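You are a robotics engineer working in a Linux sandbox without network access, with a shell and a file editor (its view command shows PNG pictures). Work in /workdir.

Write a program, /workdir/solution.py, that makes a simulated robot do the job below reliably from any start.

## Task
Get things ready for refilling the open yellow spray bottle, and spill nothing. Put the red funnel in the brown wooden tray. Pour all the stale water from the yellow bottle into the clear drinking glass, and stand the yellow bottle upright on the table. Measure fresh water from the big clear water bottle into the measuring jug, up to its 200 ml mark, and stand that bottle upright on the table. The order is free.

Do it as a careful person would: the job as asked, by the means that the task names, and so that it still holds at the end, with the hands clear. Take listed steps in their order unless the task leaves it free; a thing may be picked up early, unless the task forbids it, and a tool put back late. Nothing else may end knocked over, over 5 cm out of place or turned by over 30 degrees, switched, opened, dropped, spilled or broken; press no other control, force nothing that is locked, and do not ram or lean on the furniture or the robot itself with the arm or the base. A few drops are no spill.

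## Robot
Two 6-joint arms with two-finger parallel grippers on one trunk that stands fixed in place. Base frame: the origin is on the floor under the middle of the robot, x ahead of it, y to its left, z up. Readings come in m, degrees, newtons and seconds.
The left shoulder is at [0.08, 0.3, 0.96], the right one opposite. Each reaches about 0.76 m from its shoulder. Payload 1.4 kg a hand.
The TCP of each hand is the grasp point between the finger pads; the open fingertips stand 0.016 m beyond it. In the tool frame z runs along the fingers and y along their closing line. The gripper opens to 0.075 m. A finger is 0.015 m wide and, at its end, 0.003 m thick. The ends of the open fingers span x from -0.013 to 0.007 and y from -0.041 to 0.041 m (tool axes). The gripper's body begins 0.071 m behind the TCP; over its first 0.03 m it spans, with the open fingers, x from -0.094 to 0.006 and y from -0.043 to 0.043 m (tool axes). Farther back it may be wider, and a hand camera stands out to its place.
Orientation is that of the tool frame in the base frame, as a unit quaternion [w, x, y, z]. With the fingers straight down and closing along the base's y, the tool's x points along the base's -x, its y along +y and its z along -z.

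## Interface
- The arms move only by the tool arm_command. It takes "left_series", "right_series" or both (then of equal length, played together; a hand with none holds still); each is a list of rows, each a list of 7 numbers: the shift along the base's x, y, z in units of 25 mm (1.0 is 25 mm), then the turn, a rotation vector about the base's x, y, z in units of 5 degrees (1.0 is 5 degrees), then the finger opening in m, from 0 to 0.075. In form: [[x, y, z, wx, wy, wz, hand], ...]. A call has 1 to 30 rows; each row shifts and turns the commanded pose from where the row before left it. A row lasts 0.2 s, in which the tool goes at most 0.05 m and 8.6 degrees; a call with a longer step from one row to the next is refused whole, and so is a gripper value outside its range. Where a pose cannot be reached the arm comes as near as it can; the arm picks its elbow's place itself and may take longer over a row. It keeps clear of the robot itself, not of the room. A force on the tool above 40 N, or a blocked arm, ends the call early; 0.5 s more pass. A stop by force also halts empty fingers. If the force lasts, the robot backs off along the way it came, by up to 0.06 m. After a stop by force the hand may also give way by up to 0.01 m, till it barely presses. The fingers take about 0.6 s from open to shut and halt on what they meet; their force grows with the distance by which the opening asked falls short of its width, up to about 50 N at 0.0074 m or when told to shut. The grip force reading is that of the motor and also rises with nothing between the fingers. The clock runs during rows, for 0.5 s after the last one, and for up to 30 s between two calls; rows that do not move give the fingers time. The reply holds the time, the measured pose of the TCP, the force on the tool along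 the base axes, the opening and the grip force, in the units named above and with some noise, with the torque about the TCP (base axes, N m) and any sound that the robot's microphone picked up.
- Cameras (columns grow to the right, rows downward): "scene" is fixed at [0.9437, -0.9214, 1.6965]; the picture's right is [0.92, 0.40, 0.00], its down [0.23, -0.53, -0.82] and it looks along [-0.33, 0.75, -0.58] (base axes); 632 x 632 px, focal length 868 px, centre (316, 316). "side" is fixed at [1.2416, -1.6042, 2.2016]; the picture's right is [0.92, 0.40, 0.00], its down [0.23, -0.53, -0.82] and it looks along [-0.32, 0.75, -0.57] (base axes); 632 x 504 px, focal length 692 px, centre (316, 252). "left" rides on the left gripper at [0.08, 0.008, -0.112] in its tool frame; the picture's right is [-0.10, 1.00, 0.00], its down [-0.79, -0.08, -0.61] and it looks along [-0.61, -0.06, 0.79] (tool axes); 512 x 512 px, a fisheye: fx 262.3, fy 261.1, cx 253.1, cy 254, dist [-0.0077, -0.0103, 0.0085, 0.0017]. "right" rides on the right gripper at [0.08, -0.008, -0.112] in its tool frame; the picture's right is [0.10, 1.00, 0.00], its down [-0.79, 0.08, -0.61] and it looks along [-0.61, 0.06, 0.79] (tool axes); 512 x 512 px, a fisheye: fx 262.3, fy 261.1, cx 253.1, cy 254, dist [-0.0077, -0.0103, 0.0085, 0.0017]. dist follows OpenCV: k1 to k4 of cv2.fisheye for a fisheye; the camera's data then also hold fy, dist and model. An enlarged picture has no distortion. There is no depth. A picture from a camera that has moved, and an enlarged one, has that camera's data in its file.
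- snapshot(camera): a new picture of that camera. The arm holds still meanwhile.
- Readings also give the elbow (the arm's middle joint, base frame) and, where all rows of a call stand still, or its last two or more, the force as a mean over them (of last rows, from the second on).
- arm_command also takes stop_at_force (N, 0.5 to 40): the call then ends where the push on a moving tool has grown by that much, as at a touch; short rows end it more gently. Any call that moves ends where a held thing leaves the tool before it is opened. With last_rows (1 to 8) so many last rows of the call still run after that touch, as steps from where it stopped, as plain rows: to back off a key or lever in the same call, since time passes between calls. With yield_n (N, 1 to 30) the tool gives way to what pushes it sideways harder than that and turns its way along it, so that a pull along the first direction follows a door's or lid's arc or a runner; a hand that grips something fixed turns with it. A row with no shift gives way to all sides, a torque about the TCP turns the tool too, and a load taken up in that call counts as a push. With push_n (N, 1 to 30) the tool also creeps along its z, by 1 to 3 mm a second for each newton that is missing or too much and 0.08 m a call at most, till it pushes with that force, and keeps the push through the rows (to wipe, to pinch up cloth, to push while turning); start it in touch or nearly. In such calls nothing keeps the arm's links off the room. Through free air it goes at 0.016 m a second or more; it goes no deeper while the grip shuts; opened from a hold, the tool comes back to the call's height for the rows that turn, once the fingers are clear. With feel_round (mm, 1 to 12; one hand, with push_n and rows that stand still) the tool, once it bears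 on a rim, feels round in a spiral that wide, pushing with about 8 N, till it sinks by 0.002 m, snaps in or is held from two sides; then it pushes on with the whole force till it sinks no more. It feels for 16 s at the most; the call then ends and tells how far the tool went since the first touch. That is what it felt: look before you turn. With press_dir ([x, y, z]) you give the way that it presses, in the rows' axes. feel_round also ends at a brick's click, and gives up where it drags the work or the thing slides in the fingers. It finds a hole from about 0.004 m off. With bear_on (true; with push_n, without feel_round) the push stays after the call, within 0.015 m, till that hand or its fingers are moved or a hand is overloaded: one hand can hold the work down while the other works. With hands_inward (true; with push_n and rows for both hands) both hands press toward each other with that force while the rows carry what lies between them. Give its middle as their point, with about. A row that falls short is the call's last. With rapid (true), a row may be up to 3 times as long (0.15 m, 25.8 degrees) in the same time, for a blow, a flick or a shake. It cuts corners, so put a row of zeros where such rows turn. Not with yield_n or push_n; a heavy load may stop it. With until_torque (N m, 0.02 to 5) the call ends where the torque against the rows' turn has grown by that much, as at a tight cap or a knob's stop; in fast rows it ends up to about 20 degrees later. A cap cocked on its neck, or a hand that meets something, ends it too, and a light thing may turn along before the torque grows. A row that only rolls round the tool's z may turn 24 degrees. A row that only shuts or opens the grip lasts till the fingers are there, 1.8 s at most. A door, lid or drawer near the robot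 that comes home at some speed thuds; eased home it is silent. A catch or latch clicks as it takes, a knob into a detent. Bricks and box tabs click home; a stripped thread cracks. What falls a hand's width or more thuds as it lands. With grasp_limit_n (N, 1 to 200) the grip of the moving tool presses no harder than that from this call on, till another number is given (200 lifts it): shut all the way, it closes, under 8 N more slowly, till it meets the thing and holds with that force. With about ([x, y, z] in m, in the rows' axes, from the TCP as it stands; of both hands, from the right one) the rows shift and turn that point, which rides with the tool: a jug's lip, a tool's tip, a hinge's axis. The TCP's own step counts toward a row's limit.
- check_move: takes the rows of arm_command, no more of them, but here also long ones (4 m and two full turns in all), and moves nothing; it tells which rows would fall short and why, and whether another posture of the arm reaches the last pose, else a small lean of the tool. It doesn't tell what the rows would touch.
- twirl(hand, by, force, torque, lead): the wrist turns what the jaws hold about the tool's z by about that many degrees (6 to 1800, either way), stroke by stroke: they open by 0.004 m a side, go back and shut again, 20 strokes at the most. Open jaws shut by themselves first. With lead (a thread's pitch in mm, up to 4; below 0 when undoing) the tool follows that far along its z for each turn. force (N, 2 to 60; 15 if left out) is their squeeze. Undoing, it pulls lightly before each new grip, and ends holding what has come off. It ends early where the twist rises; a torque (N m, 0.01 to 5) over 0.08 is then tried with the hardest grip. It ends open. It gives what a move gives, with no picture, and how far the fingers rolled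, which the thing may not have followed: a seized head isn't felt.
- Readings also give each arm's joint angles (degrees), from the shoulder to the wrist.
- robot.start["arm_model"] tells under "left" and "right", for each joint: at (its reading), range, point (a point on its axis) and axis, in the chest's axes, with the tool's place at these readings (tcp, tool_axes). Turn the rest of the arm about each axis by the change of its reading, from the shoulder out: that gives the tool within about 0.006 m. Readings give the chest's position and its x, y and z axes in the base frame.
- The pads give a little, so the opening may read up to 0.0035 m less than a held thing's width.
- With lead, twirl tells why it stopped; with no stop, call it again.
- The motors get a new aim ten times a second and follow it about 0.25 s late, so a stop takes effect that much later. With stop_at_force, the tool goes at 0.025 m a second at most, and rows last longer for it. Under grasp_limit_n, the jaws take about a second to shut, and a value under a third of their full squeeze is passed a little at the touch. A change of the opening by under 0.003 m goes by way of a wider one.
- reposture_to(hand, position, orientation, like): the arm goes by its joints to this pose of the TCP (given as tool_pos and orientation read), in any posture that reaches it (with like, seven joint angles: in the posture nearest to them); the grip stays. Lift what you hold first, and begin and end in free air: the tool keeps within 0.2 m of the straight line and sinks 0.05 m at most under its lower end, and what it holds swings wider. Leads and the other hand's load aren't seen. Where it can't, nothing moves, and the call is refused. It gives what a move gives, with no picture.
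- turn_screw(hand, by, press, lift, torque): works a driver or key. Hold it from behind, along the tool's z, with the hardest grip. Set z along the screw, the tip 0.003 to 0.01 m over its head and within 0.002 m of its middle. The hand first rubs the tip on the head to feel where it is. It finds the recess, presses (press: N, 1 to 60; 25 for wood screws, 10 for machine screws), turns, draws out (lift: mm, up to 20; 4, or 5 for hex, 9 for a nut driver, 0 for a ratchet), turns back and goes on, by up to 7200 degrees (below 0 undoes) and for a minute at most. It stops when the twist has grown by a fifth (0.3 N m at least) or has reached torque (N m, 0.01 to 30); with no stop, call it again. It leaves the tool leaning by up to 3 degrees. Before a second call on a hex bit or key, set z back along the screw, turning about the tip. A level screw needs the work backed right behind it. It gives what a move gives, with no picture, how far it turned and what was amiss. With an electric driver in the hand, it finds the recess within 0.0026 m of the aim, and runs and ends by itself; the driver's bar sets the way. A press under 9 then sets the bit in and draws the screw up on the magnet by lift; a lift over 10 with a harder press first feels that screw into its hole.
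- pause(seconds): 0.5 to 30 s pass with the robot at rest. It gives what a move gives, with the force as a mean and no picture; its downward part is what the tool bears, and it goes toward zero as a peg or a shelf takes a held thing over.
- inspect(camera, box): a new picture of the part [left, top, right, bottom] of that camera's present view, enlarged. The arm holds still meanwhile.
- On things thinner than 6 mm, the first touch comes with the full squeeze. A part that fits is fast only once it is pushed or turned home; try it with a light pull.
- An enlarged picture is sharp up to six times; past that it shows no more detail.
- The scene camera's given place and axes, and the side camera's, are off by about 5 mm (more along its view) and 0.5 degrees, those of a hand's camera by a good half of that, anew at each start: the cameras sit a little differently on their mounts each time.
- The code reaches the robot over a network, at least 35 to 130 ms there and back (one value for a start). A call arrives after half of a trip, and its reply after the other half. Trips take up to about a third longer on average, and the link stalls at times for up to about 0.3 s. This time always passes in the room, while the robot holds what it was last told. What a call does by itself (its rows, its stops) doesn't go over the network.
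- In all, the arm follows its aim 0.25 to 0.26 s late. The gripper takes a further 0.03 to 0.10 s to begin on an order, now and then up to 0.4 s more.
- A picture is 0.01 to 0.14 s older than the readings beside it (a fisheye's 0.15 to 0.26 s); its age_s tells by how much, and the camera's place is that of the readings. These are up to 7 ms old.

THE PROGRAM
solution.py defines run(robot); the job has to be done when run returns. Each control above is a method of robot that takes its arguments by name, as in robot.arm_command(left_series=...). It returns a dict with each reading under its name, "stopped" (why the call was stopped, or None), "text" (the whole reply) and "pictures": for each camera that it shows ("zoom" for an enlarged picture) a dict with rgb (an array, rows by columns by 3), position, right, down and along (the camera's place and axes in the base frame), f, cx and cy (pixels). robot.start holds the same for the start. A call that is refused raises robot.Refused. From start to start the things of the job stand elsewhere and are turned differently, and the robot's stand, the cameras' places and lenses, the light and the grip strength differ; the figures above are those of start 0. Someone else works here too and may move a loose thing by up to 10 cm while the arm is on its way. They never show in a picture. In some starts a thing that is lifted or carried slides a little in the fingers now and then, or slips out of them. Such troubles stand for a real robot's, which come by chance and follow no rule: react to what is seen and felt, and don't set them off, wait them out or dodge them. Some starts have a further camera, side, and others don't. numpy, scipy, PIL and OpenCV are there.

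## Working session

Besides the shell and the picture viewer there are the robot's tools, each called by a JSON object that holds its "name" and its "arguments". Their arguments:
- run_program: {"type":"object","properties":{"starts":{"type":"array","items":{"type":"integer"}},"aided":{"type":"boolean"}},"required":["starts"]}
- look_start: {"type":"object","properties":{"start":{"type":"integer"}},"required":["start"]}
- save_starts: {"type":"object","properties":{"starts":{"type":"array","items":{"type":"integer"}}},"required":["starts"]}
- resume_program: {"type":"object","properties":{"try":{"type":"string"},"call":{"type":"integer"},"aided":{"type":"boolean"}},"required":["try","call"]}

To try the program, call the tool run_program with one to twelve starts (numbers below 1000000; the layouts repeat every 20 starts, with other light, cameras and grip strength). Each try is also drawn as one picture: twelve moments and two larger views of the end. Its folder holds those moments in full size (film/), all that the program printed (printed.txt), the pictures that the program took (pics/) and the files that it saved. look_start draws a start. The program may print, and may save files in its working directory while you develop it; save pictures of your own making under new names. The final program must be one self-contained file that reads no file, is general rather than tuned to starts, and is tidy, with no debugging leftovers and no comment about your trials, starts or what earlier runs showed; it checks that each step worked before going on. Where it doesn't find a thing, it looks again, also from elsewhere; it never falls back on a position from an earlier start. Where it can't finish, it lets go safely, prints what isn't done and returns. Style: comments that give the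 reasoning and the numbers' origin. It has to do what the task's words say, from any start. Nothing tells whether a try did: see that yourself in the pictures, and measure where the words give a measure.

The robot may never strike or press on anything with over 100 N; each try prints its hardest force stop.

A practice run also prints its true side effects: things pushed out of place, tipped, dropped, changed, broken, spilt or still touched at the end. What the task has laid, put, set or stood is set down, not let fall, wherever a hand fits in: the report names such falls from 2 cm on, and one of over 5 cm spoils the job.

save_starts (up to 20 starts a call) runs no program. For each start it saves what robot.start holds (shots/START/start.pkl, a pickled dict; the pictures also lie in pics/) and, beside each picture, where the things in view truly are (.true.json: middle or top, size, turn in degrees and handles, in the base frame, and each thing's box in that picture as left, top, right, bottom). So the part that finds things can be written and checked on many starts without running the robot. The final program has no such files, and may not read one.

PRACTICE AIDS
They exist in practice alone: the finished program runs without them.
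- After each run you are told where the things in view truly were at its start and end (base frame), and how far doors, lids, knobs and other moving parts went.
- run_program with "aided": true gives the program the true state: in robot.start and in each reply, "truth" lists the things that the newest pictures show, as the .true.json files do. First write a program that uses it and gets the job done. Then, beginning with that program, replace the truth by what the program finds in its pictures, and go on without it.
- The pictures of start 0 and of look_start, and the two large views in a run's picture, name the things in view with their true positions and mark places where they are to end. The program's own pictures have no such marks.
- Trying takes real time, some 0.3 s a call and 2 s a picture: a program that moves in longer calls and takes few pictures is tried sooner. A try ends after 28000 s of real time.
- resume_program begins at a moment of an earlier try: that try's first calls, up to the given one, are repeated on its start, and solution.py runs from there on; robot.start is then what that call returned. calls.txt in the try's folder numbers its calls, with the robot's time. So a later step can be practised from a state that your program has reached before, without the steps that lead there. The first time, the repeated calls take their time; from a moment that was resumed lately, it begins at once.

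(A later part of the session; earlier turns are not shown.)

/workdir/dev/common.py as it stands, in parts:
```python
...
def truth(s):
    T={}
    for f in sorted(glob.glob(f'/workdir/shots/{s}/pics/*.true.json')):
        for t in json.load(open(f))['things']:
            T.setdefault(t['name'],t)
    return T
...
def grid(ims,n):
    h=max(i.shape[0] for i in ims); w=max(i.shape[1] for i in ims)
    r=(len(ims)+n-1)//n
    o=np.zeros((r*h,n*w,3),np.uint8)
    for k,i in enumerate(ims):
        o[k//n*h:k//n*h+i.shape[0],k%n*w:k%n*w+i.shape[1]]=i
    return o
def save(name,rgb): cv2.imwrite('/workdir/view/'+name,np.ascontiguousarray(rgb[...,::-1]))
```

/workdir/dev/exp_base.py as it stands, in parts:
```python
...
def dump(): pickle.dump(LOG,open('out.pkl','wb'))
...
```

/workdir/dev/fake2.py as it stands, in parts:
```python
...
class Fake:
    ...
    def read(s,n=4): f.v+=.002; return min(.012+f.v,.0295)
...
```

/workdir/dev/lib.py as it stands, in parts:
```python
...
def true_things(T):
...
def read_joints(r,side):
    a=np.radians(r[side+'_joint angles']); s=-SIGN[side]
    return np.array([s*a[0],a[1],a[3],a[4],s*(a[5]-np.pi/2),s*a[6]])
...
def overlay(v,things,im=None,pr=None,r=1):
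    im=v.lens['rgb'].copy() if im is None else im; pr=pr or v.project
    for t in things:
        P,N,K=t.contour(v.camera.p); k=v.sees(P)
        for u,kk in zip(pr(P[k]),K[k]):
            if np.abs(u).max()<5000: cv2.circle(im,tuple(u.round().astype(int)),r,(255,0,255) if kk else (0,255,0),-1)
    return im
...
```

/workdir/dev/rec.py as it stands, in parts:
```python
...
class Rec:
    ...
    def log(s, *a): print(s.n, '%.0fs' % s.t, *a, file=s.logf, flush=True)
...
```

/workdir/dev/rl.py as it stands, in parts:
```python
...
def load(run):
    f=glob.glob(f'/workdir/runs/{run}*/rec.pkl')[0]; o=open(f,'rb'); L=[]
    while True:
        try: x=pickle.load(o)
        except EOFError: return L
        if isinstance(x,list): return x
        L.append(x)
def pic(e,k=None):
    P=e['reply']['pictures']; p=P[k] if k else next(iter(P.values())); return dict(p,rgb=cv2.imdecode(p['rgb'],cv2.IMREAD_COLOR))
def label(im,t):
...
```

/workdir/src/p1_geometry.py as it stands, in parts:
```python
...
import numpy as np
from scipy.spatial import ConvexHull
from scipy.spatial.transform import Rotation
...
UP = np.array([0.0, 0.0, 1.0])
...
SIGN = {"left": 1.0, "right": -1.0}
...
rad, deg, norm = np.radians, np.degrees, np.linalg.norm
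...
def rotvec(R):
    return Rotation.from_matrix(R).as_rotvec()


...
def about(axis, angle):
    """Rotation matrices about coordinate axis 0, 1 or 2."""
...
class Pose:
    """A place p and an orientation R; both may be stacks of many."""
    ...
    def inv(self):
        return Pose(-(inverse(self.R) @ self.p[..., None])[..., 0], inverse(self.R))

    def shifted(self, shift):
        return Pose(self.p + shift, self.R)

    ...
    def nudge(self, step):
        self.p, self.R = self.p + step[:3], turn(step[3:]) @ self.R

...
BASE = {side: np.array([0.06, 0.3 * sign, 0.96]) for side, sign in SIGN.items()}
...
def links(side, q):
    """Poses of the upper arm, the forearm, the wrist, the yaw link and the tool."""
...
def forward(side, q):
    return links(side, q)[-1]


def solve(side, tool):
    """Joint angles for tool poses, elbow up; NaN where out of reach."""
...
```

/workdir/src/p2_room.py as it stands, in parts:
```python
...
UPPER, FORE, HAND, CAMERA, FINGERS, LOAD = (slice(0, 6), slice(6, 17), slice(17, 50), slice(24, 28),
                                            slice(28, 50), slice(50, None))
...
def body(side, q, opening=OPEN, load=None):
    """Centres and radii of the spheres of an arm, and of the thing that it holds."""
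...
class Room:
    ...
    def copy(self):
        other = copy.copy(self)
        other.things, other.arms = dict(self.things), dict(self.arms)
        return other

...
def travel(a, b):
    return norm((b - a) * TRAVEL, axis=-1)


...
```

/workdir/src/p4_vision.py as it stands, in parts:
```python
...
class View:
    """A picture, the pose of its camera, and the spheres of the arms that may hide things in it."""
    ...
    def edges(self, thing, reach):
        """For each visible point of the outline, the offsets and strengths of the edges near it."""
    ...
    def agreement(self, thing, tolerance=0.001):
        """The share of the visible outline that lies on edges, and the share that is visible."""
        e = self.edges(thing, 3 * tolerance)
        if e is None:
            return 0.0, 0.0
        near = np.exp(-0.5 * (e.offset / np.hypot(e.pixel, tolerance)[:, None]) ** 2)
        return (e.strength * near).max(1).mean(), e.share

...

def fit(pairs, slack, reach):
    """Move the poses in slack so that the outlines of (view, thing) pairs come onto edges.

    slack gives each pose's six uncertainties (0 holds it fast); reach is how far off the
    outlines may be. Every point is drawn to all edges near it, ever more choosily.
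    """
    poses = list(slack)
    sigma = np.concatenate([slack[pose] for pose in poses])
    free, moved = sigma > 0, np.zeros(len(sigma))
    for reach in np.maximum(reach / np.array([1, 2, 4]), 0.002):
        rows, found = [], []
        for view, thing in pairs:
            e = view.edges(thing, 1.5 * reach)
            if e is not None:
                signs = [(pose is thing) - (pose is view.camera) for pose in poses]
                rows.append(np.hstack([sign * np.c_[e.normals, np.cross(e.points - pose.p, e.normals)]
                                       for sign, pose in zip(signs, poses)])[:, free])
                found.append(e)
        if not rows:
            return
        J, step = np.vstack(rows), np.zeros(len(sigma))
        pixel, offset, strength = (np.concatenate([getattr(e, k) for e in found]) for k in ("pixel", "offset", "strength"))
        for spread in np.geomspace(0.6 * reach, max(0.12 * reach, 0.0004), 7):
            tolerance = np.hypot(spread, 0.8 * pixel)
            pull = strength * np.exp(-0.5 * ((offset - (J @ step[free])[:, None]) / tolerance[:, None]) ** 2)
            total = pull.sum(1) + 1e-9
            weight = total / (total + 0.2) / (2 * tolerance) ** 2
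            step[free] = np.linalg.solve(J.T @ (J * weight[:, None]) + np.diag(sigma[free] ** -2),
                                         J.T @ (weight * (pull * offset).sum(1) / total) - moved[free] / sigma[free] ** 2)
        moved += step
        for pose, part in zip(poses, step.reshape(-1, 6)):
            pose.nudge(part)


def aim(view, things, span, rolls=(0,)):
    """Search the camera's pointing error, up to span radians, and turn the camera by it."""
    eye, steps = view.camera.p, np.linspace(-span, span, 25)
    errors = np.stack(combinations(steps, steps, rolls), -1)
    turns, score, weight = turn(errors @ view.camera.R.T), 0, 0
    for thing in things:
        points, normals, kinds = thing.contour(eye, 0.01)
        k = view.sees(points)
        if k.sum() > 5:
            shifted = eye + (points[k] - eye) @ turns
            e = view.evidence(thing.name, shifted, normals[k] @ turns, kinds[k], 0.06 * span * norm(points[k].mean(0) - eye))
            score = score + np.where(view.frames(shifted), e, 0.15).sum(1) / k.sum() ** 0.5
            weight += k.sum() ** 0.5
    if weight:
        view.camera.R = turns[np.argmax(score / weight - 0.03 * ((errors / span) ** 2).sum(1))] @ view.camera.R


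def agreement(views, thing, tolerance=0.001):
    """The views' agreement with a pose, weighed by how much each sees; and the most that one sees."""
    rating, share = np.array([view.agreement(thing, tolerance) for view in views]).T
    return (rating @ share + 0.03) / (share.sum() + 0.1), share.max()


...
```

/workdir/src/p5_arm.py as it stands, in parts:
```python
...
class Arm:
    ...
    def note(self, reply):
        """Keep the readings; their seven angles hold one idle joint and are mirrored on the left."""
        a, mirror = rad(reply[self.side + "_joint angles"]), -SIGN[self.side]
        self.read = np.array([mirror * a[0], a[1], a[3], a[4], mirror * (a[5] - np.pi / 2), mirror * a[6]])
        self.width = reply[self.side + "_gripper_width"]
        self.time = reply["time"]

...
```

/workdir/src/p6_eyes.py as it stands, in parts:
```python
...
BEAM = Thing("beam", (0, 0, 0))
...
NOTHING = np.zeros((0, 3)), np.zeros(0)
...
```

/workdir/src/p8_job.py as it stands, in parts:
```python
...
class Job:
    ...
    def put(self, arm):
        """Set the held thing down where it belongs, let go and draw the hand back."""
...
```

```bash
cd /workdir/dev; cat > om2.py <<'EOF'
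from rl import *
np.set_printoptions(precision=1,suppress=True,linewidth=200)
L=load('010_start0'); T=true_things(truth(0)); things=[BEAM,*T.values()]; ims=[]
def wide(v,F,n=12):
    rng=np.random.default_rng(0); best=None; pairs=[(v,t) for t in things]
    for k in range(n):
        v.camera.put(F.shifted(rng.normal(size=3)*.012*(k>0))); aim(v,things,.2,rolls=np.linspace(-.15,.15,7)); aim(v,things,.05,rolls=np.linspace(-.04,.04,3))
        for r in (.02,.01,.004): fit(pairs,{v.camera:[.02]*3+[.05]*3},r)
        s=sum(np.prod(v.agreement(t)) for t in things)
        if best is None or s>best[0]: best=s,v.camera.p,v.camera.R
    v.camera.put(Pose(*best[1:])); return best[0]
for i,h in ((0,'left'),(17,'left'),(30,'left'),(36,'left'),(47,'left')):
    a=L[max(i,20)]['state']['arms'][h]; m=Pose(*a['mount']); q=np.array(L[i]['state']['arms'][h]['read']) if i else read_joints(L[0]['reply'],h)
    F=forward(h,q); v=View(h,pic(L[i],h),F@m,NOTHING); s=wide(v,F@m); Tt=v.camera@m.inv(); e=F.inv()@Tt
    print(i,deg(q).round(),'score %.2f'%s,'base p',(Tt.p-F.p)*1e3,'tool p',e.p*1e3,'r',deg(rotvec(e.R)),'joint',deg(solve(h,Tt)-q)); ims.append(overlay(v,things))
print(m.p,deg(rotvec(m.R)),L[1]['state']['arms']['left']['mount'][0],deg(rotvec(L[1]['state']['arms']['left']['mount'][1])))
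save('a.png',grid([i[::-1,::-1] for i in ims[:3]],3))
EOF
time python om2.py
```

```text
0 [-0. 26. 93. 61. -0.  0.] score 2.11 base p [-7.6 -3.6  7.6] tool p [ 7.7 -3.6 -7.5] r [-2.8 -5.8 -5.6] joint [-1.4 -7.3  7.8 -6.1 -3.2 -6.8]
17 [ 12. -36.  98.  68.   4.  44.] score 4.05 base p [-33.2   1.9  11.7] tool p [ 12.2  -3.6 -32.9] r [-6.1 -2.6 -5.8] joint [ 3.1 -8.   2.   0.1 -0.2 -4.4]
30 [-59.  64.  58.  23. -45. -33.] score 2.53 base p [-17.  -14.4  12.1] tool p [ -3.  -13.7 -21.1] r [-0.7 -5.7 -8.5] joint [-3.1 -2.9  6.1 -6.6 -5.9 -7.7]
36 [-63.  70.  56.  21. -48. -37.] score 2.10 base p [-15.3 -14.6   9.8] tool p [ -2.2 -14.2 -18.3] r [-1.4 -7.2 -7.9] joint [-3.4 -1.3  4.7 -7.3 -7.7 -6.5]
47 [-59.  80.  41.  20. -45. -32.] score 1.90 base p [-6.2 23.7  3.7] tool p [ 4.1 23.2 -7.7] r [ -6.7   2.3 -18.7] joint [  0.9  -5.    7.    6.3  -2.7 -24.1]
[ 0.1  0.  -0.1] [-28.4 -31.4  91.6] [ 0.1  0.  -0.1] [-28.4 -31.4  91.6]
real	0m46.698s
user	0m45.004s
sys	0m1.854s
```

View /workdir/view/a.png

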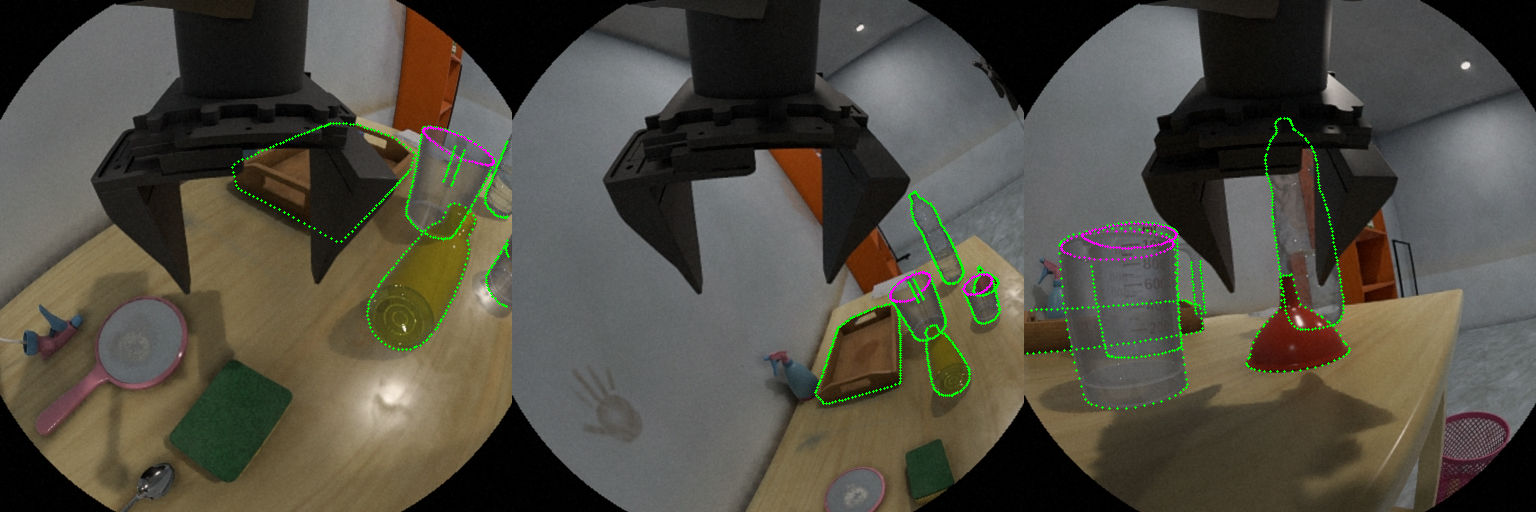

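```bash
cd /workdir/src; python - <<'EOF'
s=open('p4_vision.py').read()
a=s.index('def fit('); b=s.index('def aim(')
s=s[:a]+'''def fit(pairs, slack, reach):
    """Move the poses in slack so that the outlines of (view, thing) pairs come onto edges.

    slack gives each pose's six uncertainties (0 holds it fast), or their covariance; reach is how far
    off the outlines may be. Every point is drawn to all edges near it, ever more choosily.
    Returns the information matrix: how firmly the edges hold the poses.
    """
    poses = list(slack)
    prior = block_diag(*(np.diag(np.square(s)) if np.ndim(s) == 1 else s for s in slack.values()))
    moved, firmness = np.zeros(len(prior)), np.zeros_like(prior)
    for reach in np.maximum(reach / np.array([1, 2, 4]), 0.002):
        rows, found = [], []
        for view, thing in pairs:
            e = view.edges(thing, 1.5 * reach)
            if e is not None:
                signs = [(pose is thing) - (pose is view.camera) for pose in poses]
                rows.append(np.hstack([sign * np.c_[e.normals, np.cross(e.points - pose.p, e.normals)]
                                       for sign, pose in zip(signs, poses)]))
                found.append(e)
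        if not rows:
            break
        J, step = np.vstack(rows), np.zeros(len(prior))
        pixel, offset, strength = (np.concatenate([getattr(e, k) for e in found]) for k in ("pixel", "offset", "strength"))
        for spread in np.geomspace(0.6 * reach, max(0.12 * reach, 0.0004), 7):
            tolerance = np.hypot(spread, 0.8 * pixel)
            pull = strength * np.exp(-0.5 * ((offset - (J @ step)[:, None]) / tolerance[:, None]) ** 2)
            total = pull.sum(1) + 1e-9
            weight = total / (total + 0.2) / (2 * tolerance) ** 2
            firmness = J.T @ (J * weight[:, None])
            step = np.linalg.solve(prior @ firmness + np.eye(len(prior)),
                                   prior @ J.T @ (weight * (pull * offset).sum(1) / total) - moved)
        moved += step
        for pose, part in zip(poses, step.reshape(-1, 6)):
            pose.nudge(part)
    return firmness


'''+s[b:]
open('p4_vision.py','w').write(s)
s=open('p1_geometry.py').read().replace('from scipy.spatial import ConvexHull','from scipy.linalg import block_diag\nfrom scipy.spatial import ConvexHull'); open('p1_geometry.py','w').write(s)
EOF
cd ../dev; cat > om3.py <<'EOF'
# well-fitted hand camera poses of aided runs -> /workdir/dev/sight_RUN.pkl
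from rl import *
import sys
for run in sys.argv[1:]:
    L=load(run); TT={t['name']:t for t in L[0]['reply']['truth']}; out=[]; lastq={}; rng=np.random.default_rng(0); prev={}; dirn={h:np.zeros(6) for h in SIGN}; pq={h:read_joints(L[0]['reply'],h) for h in SIGN}
    for i,e in enumerate(L):
        TT.update({t['name']:t for t in e['reply'].get('truth',[])})
        for h in SIGN:
            if h+'_joint angles' in e['reply']:
                q=read_joints(e['reply'],h); dirn[h]=np.clip(dirn[h]+(q-pq[h])/rad(.5),-1,1); pq[h]=q
            if h not in e['reply']['pictures'] or e['name']=='inspect': continue
            st=L[min(max(i+1,25),len(L)-1)]['state']; a=st['arms'][h]; m=Pose(*a['mount']); q=pq[h]; ld=e['state']['arms'][h]['load'] if i else None
            if h in lastq and travel(lastq[h],q)<.02: continue
            held=[x['load'][0] for x in e['state']['arms'].values() if x['load']] if i else []
            things=[BEAM]+[t for n,t in true_things(TT).items() if n not in held]
            C=[];R=[]
            for g in SIGN:
                cc,rr=body(g,pq[g]+(st['arms'][g]['offset'] if i else 0),e['state']['arms'][g]['width'] if i else .075); k=np.r_[0:CAMERA.start,FINGERS] if g==h else np.r_[0:len(rr)]; C.append(cc[k]);R.append(rr[k])
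            v=View(h,pic(e,h),forward(h,q)@m,(np.vstack(C),np.concatenate(R))); pairs=[(v,t) for t in things]; best=None
            starts=[forward(h,q+a['offset'])@m,forward(h,q)@m]+([forward(h,q)@prev[h]@m] if h in prev else [])
            for k in range(7):
                v.camera.put(starts[k%len(starts)].shifted(rng.normal(size=3)*.007*(k>2)))
                if k>0: aim(v,things,.12,rolls=np.linspace(-.06,.06,3))
                for r in (.012,.005): H=fit(pairs,{v.camera:[.02]*3+[.06]*3},r)
                s=sum(np.prod(v.agreement(t)) for t in things)
                if best is None or s>best[0]: best=s,v.camera.p,v.camera.R,H
            lastq[h]=q
            if best[0]>1.1: prev[h]=forward(h,q).inv()@Pose(*best[1:3])@m.inv()
            out.append(dict(i=i,side=h,q=q,score=best[0],p=best[1],R=best[2],H=best[3],load=ld and ld[0],mp=m.p,mR=m.R,dirn=dirn[h].copy()))
    pickle.dump(out,open(f'sight_{run}.pkl','wb')); print(run,len(out),sum(o['score']>1.1 for o in out))
EOF
export OMP_NUM_THREADS=1; (python om3.py 010_start0 005 & python om3.py 010_start1 010_start2; wait)
```

```text
010_start1 43 27
010_start2 38 24
010_start0 47 37
005 31 29
```

```bash
cd /workdir/dev; cat > om4.py <<'EOF'
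from rl import *
from scipy.optimize import minimize
import sys
np.set_printoptions(precision=1,suppress=True,linewidth=200)
MASS={'funnel':.02,'yellow bottle':.08,'big bottle':.4,None:0}
def frames(h,q):
    up,fo,wr,ya,to=links(h,q)
    pts=[BASE[h],up.p,fo.p,wr.p,ya.p,ya.p]; Rs=[about(2,q[0]),up.R,fo.R,wr.R,ya.R,to.R]; ax=[2,1,1,1,0,2]
    ms=[(1.2,(up.p+fo.p)/2,2),(1.0,(fo.p+wr.p)/2,3),(.4,ya.p,4),(.9,to.p+to.R@[-.035,0,-.11],6)]
    return pts,Rs,ax,to,ms
def feats(o):
    h,q=o['side'],o['q']; pts,Rs,ax,to,ms=frames(h,q); cam=to@Pose(o['mp'],o['mR']); p=cam.p
    rot=lambda a,c:np.r_[np.cross(a,p-c),a]; tr=lambda a:np.r_[a,0,0,0]
    A=[R[:,k] for R,k in zip(Rs,ax)]; Jq=np.array([rot(a,c) for a,c in zip(A,pts)]).T
    tau=np.array([sum(m*np.cross(c-pts[j],-9.8*UP)@A[j] for m,c,n in ms if j<n) for j in range(6)])
    tl=np.array([MASS[o['load']]*np.cross(to.p-pts[j],-9.8*UP)@A[j] for j in range(6)])
    G={'off_big':Jq[:,:3],'off_wr':Jq[:,3:],'grav':Jq*(tau+tl)/[5,5,5,1,1,1],'load':Jq*tl,'gain':Jq*(q-rad([0,26,93,0,0,0])),'h1':np.hstack([Jq*np.sin(q),Jq*np.cos(q)]),'h2':np.hstack([Jq*np.sin(2*q),Jq*np.cos(2*q)]),
       'twist':np.array([rot(R[:,(k+d)%3],c) for R,k,c in zip(Rs,ax,pts) for d in (1,2)]).T,'len':np.array([tr(R[:,k]) for R in Rs for k in range(3)]).T,
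       'toolr':np.array([rot(to.R[:,k],to.p) for k in range(3)]).T,'toolp':np.array([tr(to.R[:,k]) for k in range(3)]).T,
       'baser':np.array([rot(np.eye(3)[k],BASE[h]) for k in range(3)]).T,'basep':np.array([tr(np.eye(3)[k]) for k in range(3)]).T,
       'worldr':np.array([rot(np.eye(3)[k],to.p) for k in range(3)]).T,'dirn':Jq*o['dirn'],'sgn':Jq*np.tanh((tau+tl)/.15)}
    y=np.r_[o['p']-cam.p,rotvec(o['R']@cam.R.T)]
    return G,y,Jq
sets=[]
for f in sorted(glob.glob('sight_*.pkl')):
    O=pickle.load(open(f,'rb'))
    for h in SIGN:
        S=[o for o in O if o['side']==h and o['score']>1.1 and not('010_start0' in f and h=='left' and 40<o['i']<70)]
        if len(S)>3: sets.append((f,h,S,[feats(o) for o in S]))
names=list(sets[0][3][0][0]); LEN={'len','toolp','basep'}
def build(F,S):
    X={n:np.vstack([f[0][n] for f in F]) for n in names}; y=np.concatenate([f[1] for f in F])
    Hi=block_diag(*[np.linalg.inv(o['H']+np.diag([1e2]*3+[1]*3)) for o in S]); return {n:x@x.T for n,x in X.items()},y,Hi,X
B=[build(F,S) for f,h,S,F in sets]
def cov(x,K,Hi):
    s=np.exp(x); n=len(Hi)//6
    return sum(K[g]*(v*(.001 if g in LEN else rad(1)))**2 for g,v in zip(names,s))+Hi*s[-3]**2+np.diag(np.tile([s[-2]*.001]*3+[rad(s[-1])]*3,n)**2)
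def nll(x):
    t=0
    for K,y,Hi,_ in B:
        Lc=np.linalg.cholesky(cov(x,K,Hi)); z=np.linalg.solve(Lc,y); t+=np.log(np.diag(Lc)).sum()+2.5*np.log1p(z**2/4).sum()
    return t
if __name__=='__main__':
    r=minimize(nll,np.r_[np.zeros(len(names))-.5,1,0,-1.5],method='L-BFGS-B',bounds=[(-5,3)]*(len(names)+3),options=dict(maxiter=40)); print(r.fun,{n:round(float(v),2) for n,v in zip(names+['k','fp','fr'],np.exp(r.x))})
    for (f,h,S,F),(K,y,Hi,X) in zip(sets,B):
        w=np.linalg.solve(cov(r.x,K,Hi),y); print(f[6:-4],h,len(S),*['\n    %s %s'%(g,X[g].T@w*(v*(.001 if g in LEN else rad(1)))**2/(.001 if g in LEN else rad(1))) for g,v in zip(names,np.exp(r.x)) if v>(1.5 if g in LEN else .4)])
EOF
time python om4.py
```

```text
-3299.946319260603 {'off_big': 0.06, 'off_wr': 1.92, 'grav': 0.17, 'load': 0.22, 'gain': 0.01, 'h1': 0.02, 'h2': 0.07, 'twist': 0.21, 'len': 0.43, 'toolr': 0.01, 'toolp': 0.08, 'baser': 0.58, 'basep': 5.63, 'worldr': 0.01, 'dirn': 0.05, 'sgn': 0.16, 'k': 1.72, 'fp': 0.43, 'fr': 0.01}
005 left 17 
    off_wr [-1.4  0.4  1.7] 
    baser [-0.2 -0.6 -0. ] 
    basep [-7.5 -0.7 -1.1]
005 right 12 
    off_wr [1.  1.3 0.8] 
    baser [ 0.  -0.8  0.5] 
    basep [ 4.3 -0.1 -3.3]
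010_start0 left 16 
    off_wr [-1.7 -1.  -8.4] 
    baser [ 0.8 -2.7  2.4] 
    basep [-37.5  -3.4  10. ]
010_start0 right 17 
    off_wr [ 1.4 -0.2 -0.2] 
    baser [ 0.1 -1.2  0.2] 
    basep [ 4.6 -1.6 -6.1]
010_start1 left 25 
    off_wr [2.  2.1 2. ] 
    baser [ 0.1 -0.9  0.5] 
    basep [ 7.2  0.3 -5.8]
010_start2 left 20 
    off_wr [ 0.2 -2.3  2. ] 
    baser [-0.2 -1.1 -0.6] 
    basep [-3.1 -2.8 -4.4]
010_start2 right 4 
    off_wr [3.1 0.8 1.1] 
    baser [-0.2 -0.4  0.1] 
    basep [10.1  0.5 -6.4]
real	0m4.383s
user	0m8.161s
sys	0m0.188s
```

```bash
cd /workdir; ls; ls dev src runs; wc -l src/*.py solution.py; cat dev/build.sh
```

```text
__pycache__
bak_src_0701
dev
pics
runs
shots
solution.py
src
start0
view
dev:
body.py
build.sh
common.py
e1.py
e2.py
exp_base.py
f1.py
f2.py
f3.py
fake.py
fake2.py
fl1.py
groups.pkl
j1.py
kin.py
lib.py
lv1.py
lv2.py
lv3.py
mkstate.py
om1.py
om2.py
om3.py
om4.py
ov1.py
ov2.py
pk.py
pk2.py
plan0.py
rec.py
rl.py
sheet.py
sight_005.pkl
sight_010_start0.pkl
sight_010_start1.pkl
sight_010_start2.pkl
state.py
t1.py
t2.py
t3.py
t4.py
t5.py
t6.py
td1.py
tp1.py
vis0.py
vis1.py
x1.py
x2.py
x3.py

runs:
002_start1
003_start1
004_start19
005_start5
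006_start5
007_start5
008_start5
009_start5
010_start0
010_start1
010_start2

src:
p1_geometry.py
p2_room.py
p3_plans.py
p4_vision.py
p5_arm.py
p6_eyes.py
p7_gauge.py
p8_job.py
   302 src/p1_geometry.py
   219 src/p2_room.py
   143 src/p3_plans.py
   208 src/p4_vision.py
   126 src/p5_arm.py
   232 src/p6_eyes.py
    93 src/p7_gauge.py
   312 src/p8_job.py
  1710 solution.py
  3345 total
#!/bin/bash
# build.sh [rec.py [experiment.py ...]]: the program, followed by these development files
cd /workdir/dev
cat ../src/p[0-9]_*.py "$@" > ../solution.py
python -m py_compile ../solution.py
```

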